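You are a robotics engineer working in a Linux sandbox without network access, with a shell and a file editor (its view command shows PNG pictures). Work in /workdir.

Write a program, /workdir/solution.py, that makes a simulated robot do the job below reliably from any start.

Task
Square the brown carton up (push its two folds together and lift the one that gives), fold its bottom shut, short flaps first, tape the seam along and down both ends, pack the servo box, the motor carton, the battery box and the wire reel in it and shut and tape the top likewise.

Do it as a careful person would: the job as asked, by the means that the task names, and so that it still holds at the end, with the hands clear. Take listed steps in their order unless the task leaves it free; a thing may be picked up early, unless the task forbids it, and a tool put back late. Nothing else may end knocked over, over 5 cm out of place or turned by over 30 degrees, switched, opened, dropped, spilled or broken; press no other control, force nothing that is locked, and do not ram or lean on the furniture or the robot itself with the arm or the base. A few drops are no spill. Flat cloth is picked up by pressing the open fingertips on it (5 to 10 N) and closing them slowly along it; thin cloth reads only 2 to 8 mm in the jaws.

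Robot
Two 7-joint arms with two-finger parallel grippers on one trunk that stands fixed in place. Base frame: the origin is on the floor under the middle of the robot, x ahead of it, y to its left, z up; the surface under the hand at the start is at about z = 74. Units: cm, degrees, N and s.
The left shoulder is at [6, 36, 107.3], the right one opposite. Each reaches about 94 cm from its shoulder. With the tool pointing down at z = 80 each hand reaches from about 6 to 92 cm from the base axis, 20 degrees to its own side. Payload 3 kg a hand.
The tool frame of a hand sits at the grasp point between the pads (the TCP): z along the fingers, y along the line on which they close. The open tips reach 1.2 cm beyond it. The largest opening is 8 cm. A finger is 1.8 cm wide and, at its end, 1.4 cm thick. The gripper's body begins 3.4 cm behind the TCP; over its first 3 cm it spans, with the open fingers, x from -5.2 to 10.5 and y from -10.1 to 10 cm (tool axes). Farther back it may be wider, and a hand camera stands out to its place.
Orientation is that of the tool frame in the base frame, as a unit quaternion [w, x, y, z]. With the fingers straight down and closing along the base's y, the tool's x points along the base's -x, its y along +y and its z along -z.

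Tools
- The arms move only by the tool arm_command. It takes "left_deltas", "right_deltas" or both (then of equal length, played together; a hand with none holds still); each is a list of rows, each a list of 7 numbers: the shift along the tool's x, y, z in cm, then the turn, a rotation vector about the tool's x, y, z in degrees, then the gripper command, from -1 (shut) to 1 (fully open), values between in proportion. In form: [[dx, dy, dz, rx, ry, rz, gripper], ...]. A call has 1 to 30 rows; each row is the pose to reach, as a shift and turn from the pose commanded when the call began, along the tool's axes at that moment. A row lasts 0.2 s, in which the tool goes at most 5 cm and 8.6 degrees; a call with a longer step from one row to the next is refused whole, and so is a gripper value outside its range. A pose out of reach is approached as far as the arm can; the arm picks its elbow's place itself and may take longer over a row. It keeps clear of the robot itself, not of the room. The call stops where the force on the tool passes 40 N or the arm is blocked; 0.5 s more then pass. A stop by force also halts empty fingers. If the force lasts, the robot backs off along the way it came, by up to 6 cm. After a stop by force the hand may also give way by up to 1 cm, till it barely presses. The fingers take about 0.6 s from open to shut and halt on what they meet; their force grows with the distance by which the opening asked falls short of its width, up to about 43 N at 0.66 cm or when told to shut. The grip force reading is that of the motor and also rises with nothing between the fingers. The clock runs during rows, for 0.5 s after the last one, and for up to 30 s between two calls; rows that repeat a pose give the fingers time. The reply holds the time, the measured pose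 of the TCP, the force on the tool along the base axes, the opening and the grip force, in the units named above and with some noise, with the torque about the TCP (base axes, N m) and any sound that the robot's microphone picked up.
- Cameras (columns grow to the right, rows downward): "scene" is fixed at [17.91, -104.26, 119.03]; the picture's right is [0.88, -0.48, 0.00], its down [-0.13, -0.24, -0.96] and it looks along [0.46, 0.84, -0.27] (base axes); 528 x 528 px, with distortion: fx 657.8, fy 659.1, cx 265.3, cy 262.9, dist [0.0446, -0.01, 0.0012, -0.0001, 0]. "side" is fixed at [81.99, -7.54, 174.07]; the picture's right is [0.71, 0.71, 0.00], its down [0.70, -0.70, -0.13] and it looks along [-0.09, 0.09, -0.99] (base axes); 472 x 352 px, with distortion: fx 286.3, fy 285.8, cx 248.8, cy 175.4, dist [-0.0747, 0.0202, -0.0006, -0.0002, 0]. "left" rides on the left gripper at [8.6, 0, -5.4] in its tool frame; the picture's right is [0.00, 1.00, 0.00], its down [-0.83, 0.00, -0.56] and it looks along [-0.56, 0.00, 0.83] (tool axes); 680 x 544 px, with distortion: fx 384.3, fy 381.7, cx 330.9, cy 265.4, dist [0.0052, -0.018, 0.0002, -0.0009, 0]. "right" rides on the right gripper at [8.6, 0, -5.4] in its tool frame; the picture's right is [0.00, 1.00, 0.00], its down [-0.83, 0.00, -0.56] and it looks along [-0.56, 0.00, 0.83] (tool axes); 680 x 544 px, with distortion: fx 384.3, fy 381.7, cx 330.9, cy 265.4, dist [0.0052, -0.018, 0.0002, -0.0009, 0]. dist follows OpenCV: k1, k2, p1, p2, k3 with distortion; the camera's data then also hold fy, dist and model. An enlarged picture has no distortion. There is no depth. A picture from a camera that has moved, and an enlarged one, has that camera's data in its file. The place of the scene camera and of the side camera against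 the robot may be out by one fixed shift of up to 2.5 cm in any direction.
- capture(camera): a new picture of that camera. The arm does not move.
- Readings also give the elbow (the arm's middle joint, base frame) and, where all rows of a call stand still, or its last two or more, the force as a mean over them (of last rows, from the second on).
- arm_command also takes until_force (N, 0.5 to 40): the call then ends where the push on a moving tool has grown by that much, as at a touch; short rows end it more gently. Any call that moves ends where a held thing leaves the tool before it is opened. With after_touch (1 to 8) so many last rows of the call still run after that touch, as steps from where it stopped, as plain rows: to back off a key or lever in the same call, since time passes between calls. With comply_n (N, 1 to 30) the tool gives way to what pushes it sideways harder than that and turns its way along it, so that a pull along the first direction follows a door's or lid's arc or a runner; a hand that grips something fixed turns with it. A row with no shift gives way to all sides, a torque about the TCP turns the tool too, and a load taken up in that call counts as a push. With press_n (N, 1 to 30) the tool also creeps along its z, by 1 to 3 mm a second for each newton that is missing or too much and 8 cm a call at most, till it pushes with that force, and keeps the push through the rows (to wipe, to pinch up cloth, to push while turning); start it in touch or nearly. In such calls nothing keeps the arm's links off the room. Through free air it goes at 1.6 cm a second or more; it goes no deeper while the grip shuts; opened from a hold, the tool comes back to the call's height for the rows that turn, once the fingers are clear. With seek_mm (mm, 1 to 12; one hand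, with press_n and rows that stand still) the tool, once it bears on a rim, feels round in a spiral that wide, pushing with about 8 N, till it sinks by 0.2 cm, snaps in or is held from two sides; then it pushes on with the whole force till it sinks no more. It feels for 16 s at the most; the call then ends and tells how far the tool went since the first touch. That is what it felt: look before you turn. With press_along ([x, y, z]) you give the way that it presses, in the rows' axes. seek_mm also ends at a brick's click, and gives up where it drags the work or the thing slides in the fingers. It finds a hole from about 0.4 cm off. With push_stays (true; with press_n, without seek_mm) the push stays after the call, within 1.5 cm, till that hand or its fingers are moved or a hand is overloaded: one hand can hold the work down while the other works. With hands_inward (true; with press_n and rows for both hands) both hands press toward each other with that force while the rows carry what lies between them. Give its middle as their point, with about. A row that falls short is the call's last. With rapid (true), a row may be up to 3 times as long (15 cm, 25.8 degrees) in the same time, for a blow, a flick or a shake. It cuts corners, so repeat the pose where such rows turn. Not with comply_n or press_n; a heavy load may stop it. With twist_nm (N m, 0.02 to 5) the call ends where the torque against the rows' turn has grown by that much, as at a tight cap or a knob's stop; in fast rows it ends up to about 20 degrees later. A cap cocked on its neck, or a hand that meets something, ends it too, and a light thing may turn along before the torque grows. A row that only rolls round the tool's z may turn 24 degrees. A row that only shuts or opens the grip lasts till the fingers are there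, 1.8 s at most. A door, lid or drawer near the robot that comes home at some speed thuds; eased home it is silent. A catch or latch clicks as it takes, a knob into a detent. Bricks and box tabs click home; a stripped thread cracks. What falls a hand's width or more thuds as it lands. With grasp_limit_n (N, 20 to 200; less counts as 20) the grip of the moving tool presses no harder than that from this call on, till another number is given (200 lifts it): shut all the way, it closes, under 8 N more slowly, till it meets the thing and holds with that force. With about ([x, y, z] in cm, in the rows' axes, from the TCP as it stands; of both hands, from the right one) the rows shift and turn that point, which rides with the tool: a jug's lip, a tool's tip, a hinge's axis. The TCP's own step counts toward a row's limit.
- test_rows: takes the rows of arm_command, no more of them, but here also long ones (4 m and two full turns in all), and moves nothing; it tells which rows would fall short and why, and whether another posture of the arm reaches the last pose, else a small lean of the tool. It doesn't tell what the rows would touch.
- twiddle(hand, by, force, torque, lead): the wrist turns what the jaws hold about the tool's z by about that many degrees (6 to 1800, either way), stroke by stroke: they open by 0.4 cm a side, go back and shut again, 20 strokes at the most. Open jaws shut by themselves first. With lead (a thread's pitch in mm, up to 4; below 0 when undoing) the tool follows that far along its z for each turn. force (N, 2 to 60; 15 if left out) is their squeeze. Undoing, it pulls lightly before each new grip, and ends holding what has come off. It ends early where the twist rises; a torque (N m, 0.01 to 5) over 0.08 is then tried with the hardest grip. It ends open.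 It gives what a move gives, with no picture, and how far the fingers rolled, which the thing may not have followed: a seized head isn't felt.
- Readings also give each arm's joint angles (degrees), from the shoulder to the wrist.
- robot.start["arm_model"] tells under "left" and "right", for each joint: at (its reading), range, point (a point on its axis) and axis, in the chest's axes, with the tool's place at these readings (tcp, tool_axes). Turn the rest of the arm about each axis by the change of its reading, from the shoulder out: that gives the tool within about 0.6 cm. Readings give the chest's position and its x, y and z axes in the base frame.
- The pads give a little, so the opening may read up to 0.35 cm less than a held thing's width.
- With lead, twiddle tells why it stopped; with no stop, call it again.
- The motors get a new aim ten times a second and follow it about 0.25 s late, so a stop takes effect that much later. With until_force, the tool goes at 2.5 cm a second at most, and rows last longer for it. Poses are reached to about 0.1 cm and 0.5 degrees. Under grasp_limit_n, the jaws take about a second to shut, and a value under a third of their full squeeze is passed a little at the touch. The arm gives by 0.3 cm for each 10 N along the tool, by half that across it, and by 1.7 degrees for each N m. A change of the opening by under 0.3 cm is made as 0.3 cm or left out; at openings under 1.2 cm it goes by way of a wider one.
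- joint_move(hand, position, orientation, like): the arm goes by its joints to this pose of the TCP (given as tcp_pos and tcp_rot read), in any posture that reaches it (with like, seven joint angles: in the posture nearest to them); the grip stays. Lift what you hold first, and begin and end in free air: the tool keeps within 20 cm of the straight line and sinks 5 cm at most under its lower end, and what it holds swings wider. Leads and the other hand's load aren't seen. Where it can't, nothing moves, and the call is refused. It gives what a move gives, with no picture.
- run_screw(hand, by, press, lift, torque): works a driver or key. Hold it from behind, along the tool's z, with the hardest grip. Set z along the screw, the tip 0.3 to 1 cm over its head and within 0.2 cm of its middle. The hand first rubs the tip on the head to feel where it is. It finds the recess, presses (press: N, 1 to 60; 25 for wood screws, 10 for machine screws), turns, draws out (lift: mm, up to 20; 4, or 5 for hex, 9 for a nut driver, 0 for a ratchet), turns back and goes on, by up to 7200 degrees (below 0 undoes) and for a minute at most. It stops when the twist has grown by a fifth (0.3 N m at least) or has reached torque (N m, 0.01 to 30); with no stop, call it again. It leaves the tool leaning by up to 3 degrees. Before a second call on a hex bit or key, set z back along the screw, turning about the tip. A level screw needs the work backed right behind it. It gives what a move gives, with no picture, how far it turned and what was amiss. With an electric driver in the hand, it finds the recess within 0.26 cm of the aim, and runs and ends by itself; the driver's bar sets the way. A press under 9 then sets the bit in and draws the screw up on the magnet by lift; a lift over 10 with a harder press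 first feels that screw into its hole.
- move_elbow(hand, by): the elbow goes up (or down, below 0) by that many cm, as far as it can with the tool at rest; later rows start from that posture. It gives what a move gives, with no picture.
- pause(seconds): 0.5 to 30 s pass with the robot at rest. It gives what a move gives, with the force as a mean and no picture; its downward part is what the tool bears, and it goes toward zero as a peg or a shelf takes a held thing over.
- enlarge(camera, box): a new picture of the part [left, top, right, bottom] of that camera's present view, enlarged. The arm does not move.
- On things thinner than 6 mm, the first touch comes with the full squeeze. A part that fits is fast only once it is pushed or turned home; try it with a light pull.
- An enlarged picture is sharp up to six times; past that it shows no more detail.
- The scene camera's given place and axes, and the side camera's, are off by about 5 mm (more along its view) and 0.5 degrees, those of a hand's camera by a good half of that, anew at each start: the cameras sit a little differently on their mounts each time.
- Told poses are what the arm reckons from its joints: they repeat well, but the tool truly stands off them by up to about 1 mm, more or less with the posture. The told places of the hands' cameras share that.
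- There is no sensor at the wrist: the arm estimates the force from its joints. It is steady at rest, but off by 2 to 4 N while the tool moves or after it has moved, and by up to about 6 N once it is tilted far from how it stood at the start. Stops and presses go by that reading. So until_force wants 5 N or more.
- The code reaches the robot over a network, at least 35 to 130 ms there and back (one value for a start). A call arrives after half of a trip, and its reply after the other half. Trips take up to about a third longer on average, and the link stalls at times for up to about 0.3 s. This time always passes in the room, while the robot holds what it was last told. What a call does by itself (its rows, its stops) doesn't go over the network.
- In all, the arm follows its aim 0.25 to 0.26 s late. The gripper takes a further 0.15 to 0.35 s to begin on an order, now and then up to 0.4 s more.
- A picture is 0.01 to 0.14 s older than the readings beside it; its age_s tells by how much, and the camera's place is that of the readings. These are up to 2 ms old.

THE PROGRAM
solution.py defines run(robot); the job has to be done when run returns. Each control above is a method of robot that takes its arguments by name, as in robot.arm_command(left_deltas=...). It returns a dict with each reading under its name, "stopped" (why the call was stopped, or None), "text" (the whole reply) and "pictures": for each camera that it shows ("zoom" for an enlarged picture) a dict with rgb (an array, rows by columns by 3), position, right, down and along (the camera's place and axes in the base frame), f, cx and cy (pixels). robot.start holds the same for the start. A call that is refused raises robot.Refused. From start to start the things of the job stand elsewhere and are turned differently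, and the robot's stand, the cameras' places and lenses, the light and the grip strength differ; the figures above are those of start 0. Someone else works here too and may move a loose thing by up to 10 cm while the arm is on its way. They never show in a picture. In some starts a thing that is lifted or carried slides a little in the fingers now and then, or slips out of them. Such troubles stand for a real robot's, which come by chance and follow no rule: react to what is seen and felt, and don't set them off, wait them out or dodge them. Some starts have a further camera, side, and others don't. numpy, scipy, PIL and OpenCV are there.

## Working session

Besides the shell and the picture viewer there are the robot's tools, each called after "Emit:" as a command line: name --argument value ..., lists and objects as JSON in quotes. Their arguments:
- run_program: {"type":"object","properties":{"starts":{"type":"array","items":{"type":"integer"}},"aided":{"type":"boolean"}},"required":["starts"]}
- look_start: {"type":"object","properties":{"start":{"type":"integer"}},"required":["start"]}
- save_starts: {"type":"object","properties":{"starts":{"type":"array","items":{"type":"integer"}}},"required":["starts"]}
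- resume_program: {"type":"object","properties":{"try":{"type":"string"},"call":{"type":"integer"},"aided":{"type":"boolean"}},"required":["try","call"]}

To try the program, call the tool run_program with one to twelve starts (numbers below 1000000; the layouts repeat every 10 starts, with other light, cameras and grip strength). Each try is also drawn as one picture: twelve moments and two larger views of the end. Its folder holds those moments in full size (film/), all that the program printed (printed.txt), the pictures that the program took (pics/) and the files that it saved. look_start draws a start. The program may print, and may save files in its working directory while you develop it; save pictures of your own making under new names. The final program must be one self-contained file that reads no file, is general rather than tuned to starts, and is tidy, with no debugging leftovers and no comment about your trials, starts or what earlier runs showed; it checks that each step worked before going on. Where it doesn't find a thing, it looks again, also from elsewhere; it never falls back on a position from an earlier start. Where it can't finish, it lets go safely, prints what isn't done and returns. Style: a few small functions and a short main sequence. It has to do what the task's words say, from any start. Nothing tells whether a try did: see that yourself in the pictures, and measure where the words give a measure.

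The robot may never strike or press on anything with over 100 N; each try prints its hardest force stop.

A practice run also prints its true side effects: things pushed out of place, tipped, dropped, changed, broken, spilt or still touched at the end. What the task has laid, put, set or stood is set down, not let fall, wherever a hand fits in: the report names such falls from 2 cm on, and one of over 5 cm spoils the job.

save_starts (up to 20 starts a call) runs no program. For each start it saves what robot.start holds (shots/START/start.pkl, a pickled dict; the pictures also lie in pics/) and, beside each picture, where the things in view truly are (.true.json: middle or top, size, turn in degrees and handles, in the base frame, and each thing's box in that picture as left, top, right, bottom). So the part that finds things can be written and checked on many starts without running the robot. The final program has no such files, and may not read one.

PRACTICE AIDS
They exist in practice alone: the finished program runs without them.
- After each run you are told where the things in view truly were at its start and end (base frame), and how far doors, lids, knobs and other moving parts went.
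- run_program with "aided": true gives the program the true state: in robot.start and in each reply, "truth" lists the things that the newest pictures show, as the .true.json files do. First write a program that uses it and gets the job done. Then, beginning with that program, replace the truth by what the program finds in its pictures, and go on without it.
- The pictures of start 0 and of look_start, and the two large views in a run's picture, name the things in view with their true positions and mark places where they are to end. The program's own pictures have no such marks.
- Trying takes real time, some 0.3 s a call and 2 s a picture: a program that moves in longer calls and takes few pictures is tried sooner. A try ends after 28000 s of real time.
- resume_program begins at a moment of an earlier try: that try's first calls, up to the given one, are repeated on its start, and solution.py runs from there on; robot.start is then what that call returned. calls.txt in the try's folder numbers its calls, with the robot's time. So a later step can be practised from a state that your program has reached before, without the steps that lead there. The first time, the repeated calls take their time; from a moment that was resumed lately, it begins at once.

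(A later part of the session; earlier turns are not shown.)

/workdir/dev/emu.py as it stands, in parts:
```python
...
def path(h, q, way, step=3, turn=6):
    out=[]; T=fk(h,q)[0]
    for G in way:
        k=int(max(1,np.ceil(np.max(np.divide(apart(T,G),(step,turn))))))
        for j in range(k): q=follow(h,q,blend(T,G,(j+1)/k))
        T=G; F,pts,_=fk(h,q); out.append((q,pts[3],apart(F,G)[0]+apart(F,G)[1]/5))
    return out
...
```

Emit:
run_program --starts '[60,66,69]' --aided true

```text
start 60: the program ran to its end; ended at 343 s after 225 calls; force stops 1, the hardest at 42 N; side effects: none; picture: runs/054_start60/film.png
truly, at the start (base frame, cm): brown carton middle [75.6, -4.7, 74.2], turned -91.0 degrees; servo box middle [78.6, 14.7, 76.1], turned -175.0 degrees; brown carton inside top [71.1, -4.7, 81.8], turned -91.0 degrees; motor carton middle [69.8, 14.8, 75.9], turned -93.0 degrees; battery box middle [78.4, 25.4, 76.0], turned 176.0 degrees; wire reel middle [69.4, 25.4, 76.0], turned -179.0 degrees; brown carton back bottom flap middle [66.4, -19.6, 75.1], turned to 0.0 degrees (shut 90.0, open 0.0); brown carton right bottom flap middle [66.8, -23.1, 74.4], turned to -0.0 degrees (shut 90.0, open 0.0); brown carton front bottom flap middle [66.7, -4.6, 74.2], turned to 0.0 degrees (shut 90.0, open 0.0); spares tray middle [74.1, 20.1, 74.6], turned -179.0 degrees; brown carton left bottom flap middle [67.1, -1.1, 74.8], turned to 0.0 degrees (shut 90.0, open 0.0); brown carton back wall middle [75.3, -19.7, 75.1], turned to 178.0 degrees (shut 90.0, open 0.0); brown carton right wall middle [75.3, -23.2, 74.4], turned to 2.0 degrees (shut 90.0, open 0.0); brown carton left wall middle [75.6, -1.2, 74.8], turned to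 2.0 degrees (shut 90.0, open 0.0); brown carton back top flap middle [84.2, -19.9, 75.1], turned to 0.0 degrees (shut 90.0, open 0.0); brown carton right top flap middle [83.8, -23.4, 74.4], turned to -0.0 degrees (shut 90.0, open 0.0)
truly, at the end (base frame, cm): brown carton middle [65.8, -0.8, 88.4], turned 108.0 degrees; servo box middle [78.6, 14.7, 76.1], turned -175.0 degrees; brown carton inside top [57.9, -3.1, 91.5], turned 108.0 degrees; motor carton middle [69.8, 14.9, 75.9], turned -94.0 degrees; battery box middle [78.4, 25.4, 76.0], turned 176.0 degrees; wire reel middle [69.4, 25.4, 76.0], turned -179.0 degrees; brown carton left bottom flap middle [60.3, -9.8, 91.7], turned to 98.8 degrees (shut 90.0, open 0.0); brown carton left wall middle [62.1, -13.5, 88.0], turned to 87.4 degrees (shut 90.0, open 0.0); brown carton back bottom flap middle [51.7, -4.3, 94.4], turned to 30.8 degrees (shut 90.0, open 0.0); brown carton front bottom flap middle [64.0, -0.7, 97.1], turned to 4.9 degrees (shut 90.0, open 0.0); brown carton right bottom flap middle [55.4, 4.1, 90.6], turned to 98.8 degrees (shut 90.0, open 0.0); brown carton right wall middle [55.1, 7.7, 86.3], turned to 87.4 degrees (shut 90.0, open 0.0); brown carton back wall middle [51.3, -5.1, 85.9], turned to 92.6 degrees (shut 90.0, open 0.0); brown carton left top flap middle [63.6, -13.7, 79.6], turned to -0.0 degrees (shut 90.0, open 0.0); brown carton right top flap middle [56.6, 7.4, 77.9], turned to 0.9 degrees (shut 90.0, open 0.0)
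truly, parts that move: brown carton back bottom flap turns from 90 (shut) to 0 (open) degrees: 0 at the start, -2.3 to 32.5 on the way, 30.8 at the end; brown carton right bottom flap turns from 90 (shut) to 0 (open) degrees: -0 at the start, -0 to 152.1 on the way, 98.8 at the end; brown carton front bottom flap turns from 90 (shut) to 0 (open) degrees: 0 at the start, -1 to 4.9 on the way, 4.9 at the end; brown carton left bottom flap turns from 90 (shut) to 0 (open) degrees: 0 at the start, 0 to 159.2 on the way, 98.8 at the end; brown carton back wall turns from 90 (shut) to 0 (open) degrees: 178 at the start, 45 to 178 on the way, 92.6 at the end; brown carton right wall turns from 90 (shut) to 0 (open) degrees: 2 at the start, 2 to 135 on the way, 87.4 at the end; brown carton left wall turns from 90 (shut) to 0 (open) degrees: 2 at the start, 2 to 135 on the way, 87.4 at the end; brown carton back top flap turns from 90 (shut) to 0 (open) degrees: 0 at the start, -0.1 to 1.9 on the way, 1.4 at the end
fold the bottom shut: a pose is out of reach
fold the bottom shut: stopped in row 16 (right hand): the force on the tool passed its limit at 42 N (the readings are from after the stop); the commanded pose is now the measured one
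fold the bottom shut: the carton is not seen lying or standing as it should
fold the bottom shut: the carton is not seen lying or standing as it should
fold the bottom shut: the carton is not seen lying or standing as it should
Not done: fold the bottom shut; tape the bottom; turn the carton over; spread the long top flaps; spread the short top flaps; pack the servo box; pack the motor carton; pack the battery box; pack the wire reel; fold the top shut; tape the top

start 66: the program ran to its end; ended at 792 s after 424 calls; force stops 0; side effects: none; picture: runs/054_start66/film.png
truly, at the start (base frame, cm): brown carton middle [73.4, 0.3, 74.2], turned -110.0 degrees; servo box middle [75.9, 36.7, 76.1], turned -9.0 degrees; brown carton inside top [69.2, 1.9, 81.8], turned -110.0 degrees; motor carton middle [84.4, 34.5, 75.9], turned 73.0 degrees; battery box middle [73.6, 26.2, 76.0], turned -18.0 degrees; wire reel middle [82.3, 24.1, 76.0], turned -13.0 degrees; brown carton back bottom flap middle [59.8, -10.7, 75.1], turned to 0.0 degrees (shut 90.0, open 0.0); brown carton back wall middle [68.2, -13.8, 75.1], turned to 178.0 degrees (shut 90.0, open 0.0); brown carton front bottom flap middle [65.0, 3.4, 74.2], turned to 0.0 degrees (shut 90.0, open 0.0); brown carton back top flap middle [76.5, -16.8, 75.1], turned to 0.0 degrees (shut 90.0, open 0.0); brown carton left bottom flap middle [66.6, 6.5, 74.8], turned to 0.0 degrees (shut 90.0, open 0.0); brown carton left wall middle [74.6, 3.6, 74.8], turned to 2.0 degrees (shut 90.0, open 0.0); spares tray middle [79.0, 30.4, 74.6], turned -13.0 degrees; brown carton front top flap middle [81.7, -2.8, 74.2], turned to 0.0 degrees (shut 90.0, open 0.0); brown carton left top flap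 middle [82.5, 0.7, 74.8], turned to 0.0 degrees (shut 90.0, open 0.0)
truly, at the end (base frame, cm): brown carton middle [65.5, 1.7, 86.6], turned 159.0 degrees; servo box middle [75.9, 36.7, 76.1], turned -9.0 degrees; brown carton inside top [62.7, -5.5, 91.1], turned 159.0 degrees; motor carton middle [84.4, 34.5, 75.9], turned 73.0 degrees; battery box middle [73.6, 26.2, 76.0], turned -18.0 degrees; wire reel middle [82.3, 24.1, 76.0], turned -13.0 degrees; brown carton back bottom flap middle [60.9, -9.7, 94.0], turned to 52.6 degrees (shut 90.0, open 0.0); brown carton back wall middle [59.8, -12.6, 86.6], turned to 90.8 degrees (shut 90.0, open 0.0); brown carton left bottom flap middle [69.5, -8.0, 91.3], turned to 90.4 degrees (shut 90.0, open 0.0); brown carton right bottom flap middle [55.7, -2.8, 91.5], turned to 87.7 degrees (shut 90.0, open 0.0); brown carton front bottom flap middle [64.4, -1.1, 94.0], turned to 52.6 degrees (shut 90.0, open 0.0); brown carton left wall middle [73.1, -9.5, 86.6], turned to 89.2 degrees (shut 90.0, open 0.0); brown carton right wall middle [52.2, -1.4, 86.6], turned to 89.2 degrees (shut 90.0, open 0.0); brown carton back top flap middle [59.8, -12.6, 77.8], turned to 0.2 degrees (shut 90.0, open 0.0); red tape gun middle [61.2, -43.8, 76.9], turned -12.0 degrees
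truly, parts that move: brown carton back bottom flap turns from 90 (shut) to 0 (open) degrees: 0 at the start, -2.3 to 90.3 on the way, 52.6 at the end; brown carton back wall turns from 90 (shut) to 0 (open) degrees: 178 at the start, 45 to 178 on the way, 90.8 at the end; brown carton front bottom flap turns from 90 (shut) to 0 (open) degrees: 0 at the start, 0 to 90.3 on the way, 52.6 at the end; brown carton back top flap turns from 90 (shut) to 0 (open) degrees: 0 at the start, -0.2 to 0.3 on the way, 0.2 at the end; brown carton left bottom flap turns from 90 (shut) to 0 (open) degrees: 0 at the start, 0 to 150.5 on the way, 90.4 at the end; brown carton left wall turns from 90 (shut) to 0 (open) degrees: 2 at the start, 2 to 135 on the way, 89.2 at the end; brown carton front top flap turns from 90 (shut) to 0 (open) degrees: 0 at the start, 0 to 1.1 on the way, 1 at the end; brown carton left top flap turns from 90 (shut) to 0 (open) degrees: 0 at the start, 0 to 0.5 on the way, 0.5 at the end
take 0 ok after 0 retries, t=205 carton [64. -6.] 72
drop 0 at 2.11
take 1 ok after 0 retries, t=304 carton [64. -6.] 72
drop 1 at 2.08
take 2 ok after 0 retries, t=399 carton [64. -6.] 72
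drop 2 at 0.91
take 3 ok after 0 retries, t=511 carton [64. -6.] 72
drop 3 at 2.16
take 4 ok after 0 retries, t=621 carton [64. -6.] 72
drop 4 at 0.43
take 5 ok after 0 retries, t=659 carton [63. -5.] 69
drop 5 at 1.15
take 6 ok after 0 retries, t=774 carton [63. -5.] 69
drop 6 at 0.52

start 69: the program ran to its end; ended at 372 s after 257 calls; force stops 0; side effects: none; picture: runs/054_start69/film.png
truly, at the start (base frame, cm): brown carton middle [68.7, -10.2, 74.2], turned -73.0 degrees; servo box middle [79.0, 24.1, 76.1], turned -174.0 degrees; brown carton inside top [64.5, -11.5, 81.8], turned -73.0 degrees; motor carton middle [70.2, 24.0, 75.9], turned -92.0 degrees; battery box middle [78.5, 34.7, 76.0], turned 177.0 degrees; wire reel middle [69.5, 34.6, 76.0], turned -178.0 degrees; brown carton left bottom flap middle [59.6, -9.4, 74.8], turned to 0.0 degrees (shut 90.0, open 0.0); brown carton front bottom flap middle [60.2, -12.8, 74.2], turned to 0.0 degrees (shut 90.0, open 0.0); brown carton left wall middle [67.7, -6.9, 74.8], turned to 2.0 degrees (shut 90.0, open 0.0); brown carton back bottom flap middle [64.7, -27.2, 75.1], turned to 0.0 degrees (shut 90.0, open 0.0); brown carton back wall middle [73.1, -24.5, 75.1], turned to 178.0 degrees (shut 90.0, open 0.0); spares tray middle [74.4, 29.4, 74.6], turned -178.0 degrees; brown carton left top flap middle [75.8, -4.4, 74.8], turned to 0.0 degrees (shut 90.0, open 0.0); brown carton front top flap middle [77.2, -7.6, 74.2], turned to 0.0 degrees (shut 90.0, open 0.0); brown carton right bottom flap middle [66.1, -30.4, 74.4], turned to -0.0 degrees (shut 90.0, open 0.0); brown carton back top flap middle [81.6, -21.9, 75.1], turned to 0.0 degrees (shut 90.0, open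 0.0)
truly, at the end (base frame, cm): brown carton middle [66.3, 1.7, 86.6], turned 162.0 degrees; servo box middle [79.0, 24.1, 76.1], turned -174.0 degrees; brown carton inside top [64.0, -5.6, 91.1], turned 162.0 degrees; motor carton middle [70.2, 24.0, 75.9], turned -92.0 degrees; battery box middle [78.5, 34.7, 76.0], turned 177.0 degrees; wire reel middle [69.5, 34.6, 76.0], turned -178.0 degrees; brown carton back bottom flap middle [62.2, -10.0, 94.0], turned to 52.7 degrees (shut 90.0, open 0.0); brown carton front bottom flap middle [65.4, -1.2, 94.0], turned to 52.7 degrees (shut 90.0, open 0.0); brown carton right bottom flap middle [56.8, -3.4, 91.5], turned to 88.0 degrees (shut 90.0, open 0.0); brown carton left bottom flap middle [70.8, -7.8, 91.3], turned to 89.7 degrees (shut 90.0, open 0.0); brown carton back wall middle [61.3, -12.8, 86.6], turned to 91.2 degrees (shut 90.0, open 0.0); brown carton right wall middle [53.2, -2.1, 86.6], turned to 88.8 degrees (shut 90.0, open 0.0); brown carton left wall middle [74.4, -9.1, 86.6], turned to 88.8 degrees (shut 90.0, open 0.0); brown carton back top flap middle [61.3, -12.8, 77.8], turned to 0.5 degrees (shut 90.0, open 0.0)
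truly, parts that move: brown carton left bottom flap turns from 90 (shut) to 0 (open) degrees: 0 at the start, 0 to 149.1 on the way, 89.7 at the end; brown carton front bottom flap turns from 90 (shut) to 0 (open) degrees: 0 at the start, 0 to 90.3 on the way, 52.7 at the end; brown carton left wall turns from 90 (shut) to 0 (open) degrees: 2 at the start, 2 to 135 on the way, 88.8 at the end; brown carton back bottom flap turns from 90 (shut) to 0 (open) degrees: 0 at the start, -2.3 to 90.3 on the way, 52.7 at the end; brown carton back wall turns from 90 (shut) to 0 (open) degrees: 178 at the start, 45 to 178 on the way, 91.2 at the end; brown carton left top flap turns from 90 (shut) to 0 (open) degrees: 0 at the start, 0 to 0 on the way, 0 at the end; brown carton front top flap turns from 90 (shut) to 0 (open) degrees: 0 at the start, 0 to 0.4 on the way, 0.3 at the end; brown carton right bottom flap turns from 90 (shut) to 0 (open) degrees: -0 at the start, -0 to 146.3 on the way, 88 at the end
take 0 ok after 0 retries, t=207 carton [64. -5.] 72
drop 0 at 1.96
take 1: the tape gun is not found
take 1: the tape gun is not found
take 1: the tape gun is not found
```

```bash
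cd /workdir && awk '/== stand it/{f=1} f' runs/054_start60/detail.txt | cut -c1-200 | head -64; awk '/^drop 0/{f=1} f' runs/054_start69/detail.txt | grep -E "fit|find_thing" | head -12 | cut -c1-100
```

```text
== stand it bottom up
  fit42 card [ 61.58 -15.88  -0.62  76.13] overlap 0.968 (0.3s)
   ERR lying [-0.12 -0.13] yaw -0.6 true corner 76.3 z 81.65
  #76 t120 carry_by_flap:532  l[ 55.9  30.  113.9] F[ 0 -1  1] g8.0
  #77 t124 carry_by_flap:533 joint_move r[ 45.1 -17.5 104.1] F[ 0 -2  0] g8.0
  #78 t126 carry_by_flap:534  r[ 45.1 -17.5  89.1] F[-4 -2  0] g4.0
  #79 t127 carry_by_flap:535  r[ 51.2 -17.6  89.1] F[-4 -1 -1] g4.0
  #80 t128 carry_by_flap:536  r[ 51.2 -17.6  89.1] F[-4 -1 -1] g0.32 G39
  #81 t135 carry_by_flap:538  r[ 69.3 -20.4  99. ] F[ 0  1 -1] g0.32 G40
  #82 t139 carry_by_flap:538  r[ 60.3 -21.   99. ] F[ 1  0 -1] g0.32 G39
  #83 t140 carry_by_flap:539  r[ 60.3 -21.   97.1] F[0 0 0] g0.32 G40 stopped=stopped in row 1 (right hand): the force on the tool changed by as much as was asked; the commanded pose now lies on the r
  #84 t142 carry_by_flap:540  r[ 60.3 -21.   97.1] F[0 0 0] g4.0
  #85 t143 carry_by_flap:541  r[ 60.2 -21.  106.1] F[0 0 0] g4.0
  #86 t146 rest:320  l[ 59.8   3.1 121.4] F[0 1 0] g8.0 r[ 59.7 -32.1 121.3] F[-1 -1 -1] g8.0
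  #87 t147 rest:322 joint_move l[ 59.7   3.  121.2] F[0 1 0] g8.0
  #88 t148 rest:322 joint_move r[ 59.8 -32.2 121.3] F[-1 -1  0] g8.0
  fit43 card [ 63.75 -14.27  70.52  81.93  -1.25  -0.15   1.28] overlap 0.962 (0.6s)
   ERR standing [-0.16  0.1   0.  ] yaw 0.7 true corner 83.1
== fold the bottom shut
  fit44 card [ 63.77 -14.28  70.31  82.14  -1.42  -0.72   1.29] overlap 0.962 (0.6s)
   ERR standing [-0.16  0.08  0.  ] yaw 0.4 true corner 83.1
  #95 t152 fold_shorts:588  l[49.3 -9.1 96.9] F[-1 -1  2] g2.0 r[ 78.2 -19.5  96.9] F[0 0 0] g2.04
  #96 t154 fold_shorts:589  l[51.1 -9.8 97.1] F[-5  2  1] g5.44 r[ 76.  -18.6  97.1] F[ 6 -2  0] g5.52 TEXT: ['left hand out of reach, approached as far as the arm can: row 6 (row 6: the arm would mee
fold the bottom shut: a pose is out of reach
  #97 t155 withdraw:903  l[51.1 -9.8 97.1] F[-6  2  1] g7.36
  #98 t156 withdraw:904  l[51.1 -9.8 97.7] F[-5  2  0] g7.36 TEXT: ['left hand out of reach, approached as far as the arm can: row 1 (row 1: the arm would meet the other arm; short by 0.5 cm and 0.0 d
  #99 t158 withdraw:906 joint_move l[ 56.  30. 116.] F[ 0 -2  0] g7.44
  #100 t159 withdraw:903  r[ 75.8 -18.6  97. ] F[-1 -1 -1] g7.56
  #101 t161 withdraw:904  r[ 75.8 -18.6 110. ] F[-1  0 -1] g7.56
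  #102 t163 withdraw:906 joint_move r[ 56.  -30.1 116. ] F[ 0 -1  0] g7.56
  #103 t165 rest:320  l[ 59.8   3.  121.2] F[1 1 0] g8.0 r[ 59.8 -32.1 121.3] F[-1  0  1] g7.96
  #104 t166 rest:322 joint_move l[ 59.8   3.  121.3] F[1 1 0] g8.0
  #105 t167 rest:322 joint_move r[ 59.8 -32.1 121.3] F[-1  1  0] g7.96
  fit45 card [ 64.8   -2.61 107.56  84.48  90.11 -35.23 -84.91] overlap 0.774 (0.6s)
  #108 t170 rest:320  l[ 59.8  13.  121.2] F[ 1 -1  0] g8.0 r[ 59.7 -22.2 121.3] F[0 0 1] g7.96
  #109 t172 rest:322 joint_move l[ 59.8  13.1 121.3] F[ 1 -1  0] g8.0
  #110 t172 rest:322 joint_move r[ 59.7 -22.2 121.3] F[0 0 1] g7.96
  fit46 card [ 64.65  -2.24  18.14  90.48  14.96   6.01 -10.6 ] overlap 0.896 (0.6s)
   ERR standing [ 0.25 -0.2  -0.6 ] yaw 0.7 true corner 92.3
  #114 t177 fold_shorts:588  l[59.8 12.2 96.9] F[ 0 -1  2] g1.96 r[ 69.4 -16.7  96.9] F[-1  0  0] g2.04
  #115 t180 fold_shorts:589  l[61.3  8.6 91.5] F[ 0 -1  4] g8.0 r[ 68.4 -13.1  92.9] F[0 0 3] g8.0 stopped=stopped in row 16 (right hand): the force on the tool passed its limit at 42 N (the readings 
fold the bottom shut: stopped in row 16 (right hand): the force on the tool passed its limit at 42 N (the readings are from after the stop); the commanded pose is now the measured one
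  #116 t181 withdraw:903  l[61.3  8.6 91.5] F[ 0 -1  3] g8.0
  #117 t184 withdraw:904  l[ 61.3   8.9 109.8] F[ 1 -1  1] g8.0
  #118 t187 withdraw:906 joint_move l[ 56.  30. 116.] F[ 0 -2  0] g8.0
  #119 t188 withdraw:903  r[ 68.3 -13.1  92.8] F[ 1 -1  3] g8.0
  #120 t190 withdraw:904  r[ 68.4 -13.4 110. ] F[ 0 -1 -1] g8.0
  #121 t192 withdraw:906 joint_move r[ 56. -30. 116.] F[ 0  0 -1] g8.0
  #122 t195 rest:320  l[ 59.8   3.2 121.3] F[0 0 1] g8.0 r[ 59.8 -32.2 121.3] F[0 1 0] g8.0
  #123 t196 rest:322 joint_move l[ 59.8   3.  121.3] F[0 0 1] g8.0
  #124 t198 rest:322 joint_move r[ 59.8 -32.2 121.3] F[0 0 0] g8.0
  fit47 card [ 65.35  -2.28  18.03  86.93  72.86   8.68 -12.34] overlap 0.921 (0.7s)
   ERR standing [ 0.68 -0.31 -0.6 ] yaw -0.2 true corner 87.6
  #128 t202 fold_shorts:588  l[60.6 12.2 96.9] F[ 0 -1  1] g2.04 r[ 70.  -16.8  96.8] F[0 0 1] g2.04
  #129 t206 fold_shorts:589  l[61.3 10.1 88.7] F[ 1 -2  4] g7.88 r[ 69.4 -14.7  88.7] F[-1  3  4] g8.0
  #130 t215 fold_shorts:590 pause l[61.3 10.2 88.6] F[ 1 -2  4] g7.84 r[ 69.4 -14.7  88.7] F[-1  2  4] g8.0
  #131 t218 fold_shorts:591  l[ 61.7   8.8 103.7] F[0 0 0] g7.84 r[ 68.9 -13.3 103.6] F[1 0 0] g8.0
  #132 t221 rest:320  l[ 59.8   3.1 121.3] F[1 0 0] g7.84 r[ 59.8 -32.2 121.3] F[-2  0  0] g8.0
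  #133 t222 rest:322 joint_move l[ 59.8   3.  121.3] F[ 0 -1  1] g7.84
  #134 t223 rest:322 joint_move r[ 59.8 -32.2 121.3] F[ 0 -1 -1] g8.0
  fit48 card [ 65.05  -1.94  18.12  87.76  85.65   9.28 -13.15] overlap 0.926 (0.7s)
   ERR standing [ 0.77 -0.13 -0.6 ] yaw -0.3 true corner 87.8
  #138 t227 fold_longs:626  l[75.8  1.7 96.8] F[1 0 1] g5.04 r[54.  -5.5 96.8] F[ 0 -1  1] g5.0
  #139 t231 fold_longs:628  l[68.  -0.9 92.9] F[ 1 -1  1] g5.04 r[62.  -2.9 92.9] F[-1  0  1] g5.0
  fit57 card [63.74 -5.47 72.2  88.86 94.3  53.16 52.77] overlap 0.966 (0.6s)
  #144 t233 find_thing:388  r[ 72.9 -34.7 113.8] F[0 1 2] g7.99
  fit58 gun [ 79.86 -62.84 -75.33] overlap 0.884 (0.1s)
  fit59 gun [ 76.22 -63.88 -75.72] overlap 0.871 (0.1s)
  fit60 gun [ 73.48 -45.54 102.77] overlap 0.683 (0.1s)
  fit61 gun [ 77.09 -63.59 -80.01] overlap 0.703 (0.1s)
  #146 t236 find_thing:388  r[ 80.4 -58.3 100.8] F[1 1 2] g7.99
  fit62 gun [ 71.29 -44.3  104.29] overlap 0.408 (0.1s)
  fit63 gun [ 74.6  -43.19 105.28] overlap 0.792 (0.1s)
  fit64 gun [ 78.02 -60.9  -72.8 ] overlap 0.673 (0.1s)
  fit65 gun [ 72.44 -44.59 109.59] overlap 0.609 (0.1s)
  #148 t239 find_thing:388  r[ 75.8 -39.  100.7] F[0 1 0] g7.99
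```

```bash
cd /workdir; python3 - <<'E'
import pickle,numpy as np,sys,glob
sys.path.insert(0,'dev'); import kin
np.set_printoptions(precision=1,suppress=True,linewidth=220)
for d in ('054_start60','052_start60','050_start60','051_start70','047_start40'):
    log=pickle.load(open(f'/workdir/runs/{d}/log.pkl','rb'))
    for i,(n,k,r) in enumerate(log):
        if n=='arm_command' and not isinstance(r,tuple) and abs(r['left_finger_gap']-2)<.1 and abs(r['right_finger_gap']-2)<.1:
            for j in (i,i+1):
                r=log[j][2]; print(d,j,*[(np.array(r[h+'_tcp_pos']),np.round(r[h+'_joint angles']),np.round(r[h+'_elbow'])) for h in ('left','right')])
            if d[:3]=='054': print(r['text'][:900]); print(log[i+3][2]['text'][:700])
            break
E
```

```text
054_start60 95 (array([49.3, -9.1, 96.9]), array([ 34.,  20.,  13., 108.,  -5.,  53., -60.]), array([ 20.,  24., 134.])) (array([ 78.2, -19.5,  96.9]), array([ 13.,  41.,  -1.,  73.,   1.,  66., -58.]), array([ 32., -30., 126.]))
054_start60 96 (array([51.1, -9.8, 97.1]), array([ 34.,  23.,  13., 103.,  -6.,  55., -61.]), array([ 21.,  23., 133.])) (array([ 76. , -18.6,  97.1]), array([ 14.,  36.,  -1.,  81.,   0.,  63., -56.]), array([ 30., -30., 128.]))
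time_s: 154.0
left_tcp_pos: [51.1, -9.78, 97.12]
left_tcp_rot: [-0.004, 0.818, 0.576, -0.003]
left_force: [-5.2, 1.5, 0.8]
left_moment: [0.07, 0.32, 0.0]
left_finger_gap: 5.44
left_gripper_force: 0.1
left_joint angles: [34.1, 22.6, 12.6, 103.3, -5.6, 55.2, -60.8]
left_elbow: [21.21, 23.49, 133.39]
left hand out of reach, approached as far as the arm can: row 6 (row 6: the arm would meet the other arm; short by 0.6 cm and 0.0 degrees)
right_tcp_pos: [75.95, -18.65, 97.11]
right_tcp_rot: [0.002, -0.575, 0.818, 0.0]
right_force: [6.1, -1.5, 0.2]
right_moment: [0.1, -0.03, 0.33]
right_finger_gap: 5.52
right_gripper_force: 0.1
right_joint angles: [14.4, 36.1, -0.6, 81.1, 0.5, 62.6, -56.5]
right_elbow: [30.49, -29.79, 128.0]
left joints allow a turn about the tool's z of: [100.0, -180.0]
right joints allow a turn about the tool's z of: [0.0, -170.0]
chest position: [0.01, -0.02, 107.3]
chest a
time_s: 155.8
left_tcp_pos: [51.14, -9.81, 97.68]
left_tcp_rot: [-0.001, 0.818, 0.575, -0.002]
left_force: [-5.2, 1.5, 0.3]
left_moment: [0.17, 0.2, -0.02]
left_finger_gap: 7.36
left_gripper_force: 0.0
left_joint angles: [34.0, 22.2, 12.6, 103.0, -5.5, 55.6, -60.8]
left_elbow: [21.11, 23.6, 133.49]
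left hand out of reach, approached as far as the arm can: row 1 (row 1: the arm would meet the other arm; short by 0.5 cm and 0.0 degrees)
right_tcp_pos: [75.93, -18.63, 97.0]
right_tcp_rot: [0.001, -0.575, 0.818, 0.0]
right_force: [5.8, -1.3, -0.3]
right_moment: [0.17, -0.23, 0.23]
right_finger_gap: 5.52
right_gripper_force: 0.1
right_joint angles: [14.4, 36.1, -0.6, 81.2, 0.5, 62.6, -56.5]
right
052_start60 95 (array([49.3, -9.3, 96.9]), array([ 33.,  20.,  14., 108.,  -6.,  53., -59.]), array([ 20.,  24., 134.])) (array([ 78.2, -19.6,  96.8]), array([ 14.,  41.,  -2.,  73.,   2.,  66., -58.]), array([ 32., -30., 126.]))
052_start60 96 (array([ 51.5, -10. ,  88.8]), array([ 36.,  28.,  11., 111., -15.,  35., -53.]), array([ 23.,  22., 132.])) (array([ 76. , -18.7,  88.5]), array([  8.,  47.,   7.,  74.,  -1.,  66., -57.]), array([ 34., -31., 123.]))
050_start60 95 (array([49.5, -9.3, 96.9]), array([ 36.,  20.,  11., 108.,  -5.,  53., -60.]), array([ 20.,  24., 134.])) (array([ 78.5, -19.6,  96.8]), array([ 13.,  41.,   0.,  73.,  -0.,  66., -57.]), array([ 32., -30., 126.]))
050_start60 96 (array([ 51.8, -10. ,  88.8]), array([ 38.,  28.,   8., 111., -13.,  34., -55.]), array([ 23.,  22., 131.])) (array([ 76.3, -18.8,  88.5]), array([  9.,  48.,   6.,  73.,   0.,  66., -58.]), array([ 34., -31., 123.]))
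051_start70 95 (array([49.6, -9.5, 96.9]), array([ 33.,  21.,  15., 107.,  -7.,  53., -58.]), array([ 21.,  24., 134.])) (array([ 78.8, -19.3,  96.9]), array([ 13.,  42.,  -1.,  71.,   1.,  67., -59.]), array([ 33., -30., 125.]))
051_start70 96 (array([ 51.9, -10.2,  88.7]), array([ 36.,  28.,  10., 110., -14.,  35., -53.]), array([ 23.,  22., 131.])) (array([ 76.5, -18.6,  88.6]), array([  8.,  49.,   7.,  72.,  -1.,  67., -58.]), array([ 35., -31., 122.]))
047_start40 84 (array([49.5, -9.3, 96.9]), array([ 59.,  20., -14., 108.,   6.,  53., -68.]), array([ 17.,  21., 134.])) (array([ 78.2, -19.7,  96.8]), array([ 13.,  41.,  -0.,  74.,   0.,  66., -58.]), array([ 32., -30., 126.]))
047_start40 85 (array([ 51.6, -10. ,  88.8]), array([ 60.,  28., -15., 112.,   6.,  34., -67.]), array([ 19.,  18., 131.])) (array([ 76.1, -18.9,  88.6]), array([  9.,  47.,   6.,  74.,   0.,  66., -57.]), array([ 34., -31., 123.]))
```

```bash
cd /workdir && ls dev tmp runs | head -150
```

```text
dev:
__pycache__
collect.py
e.py
e1.py
e2.py
e3.py
e4.py
emu.py
f1.py
f2.py
fake.py
g1.py
g2.py
g3.py
harness.py
k2.py
kin.py
lib.py
lib0.py
main.py
main042.py
main045.py
main047.py
main048.py
main050.py
main051.py
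main052.py
main054.py
mk.sh
mk2.sh
mk3.sh
mont.py
s1.py
tails.py
wrap.py
x1.py
x2.py
x3.py
x7.py
x8.py
x9.py

runs:
002_start0
003_start0
004_start4
005_start4
006_start7
007_start7
008_start7
009_start7
010_start7
011_start7
012_start7
013_start7
014_start7
015_start7
016_start7
017_start7
018_start7
019_start7
020_start7
021_start7
022_start7
023_start7
024_start7
025_start7
026_start7
027_start7
028_start7
029_start7
030_start7
031_start7
032_start7
033_start7
034_start7
035_start7
036_start7
037_start7
038_start20
038_start21
038_start22
038_start23
038_start24
038_start25
038_start26
038_start27
038_start28
038_start29
039_start7
040_start7
041_start7
042_start30
042_start31
042_start32
042_start33
043_start33
044_start33
045_start30
045_start32
045_start33
045_start34
045_start35
045_start36
045_start38
045_start39
046_start32
046_start36
047_start40
047_start42
047_start46
047_start48
047_start49
048_start49
048_start51
048_start53
048_start54
048_start55
048_start57
049_start3
050_start60
050_start63
050_start66
050_start69
051_start70
051_start71
051_start72
051_start73
051_start74
051_start75
052_start60
052_start66
052_start69
052_start73
053_start73
054_start60
054_start66
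054_start69

tmp:
a.py
all_left.png
all_right.png
all_scene.png
c1.py
c2.py
e1.py
ed1.py
edge.pkl
```

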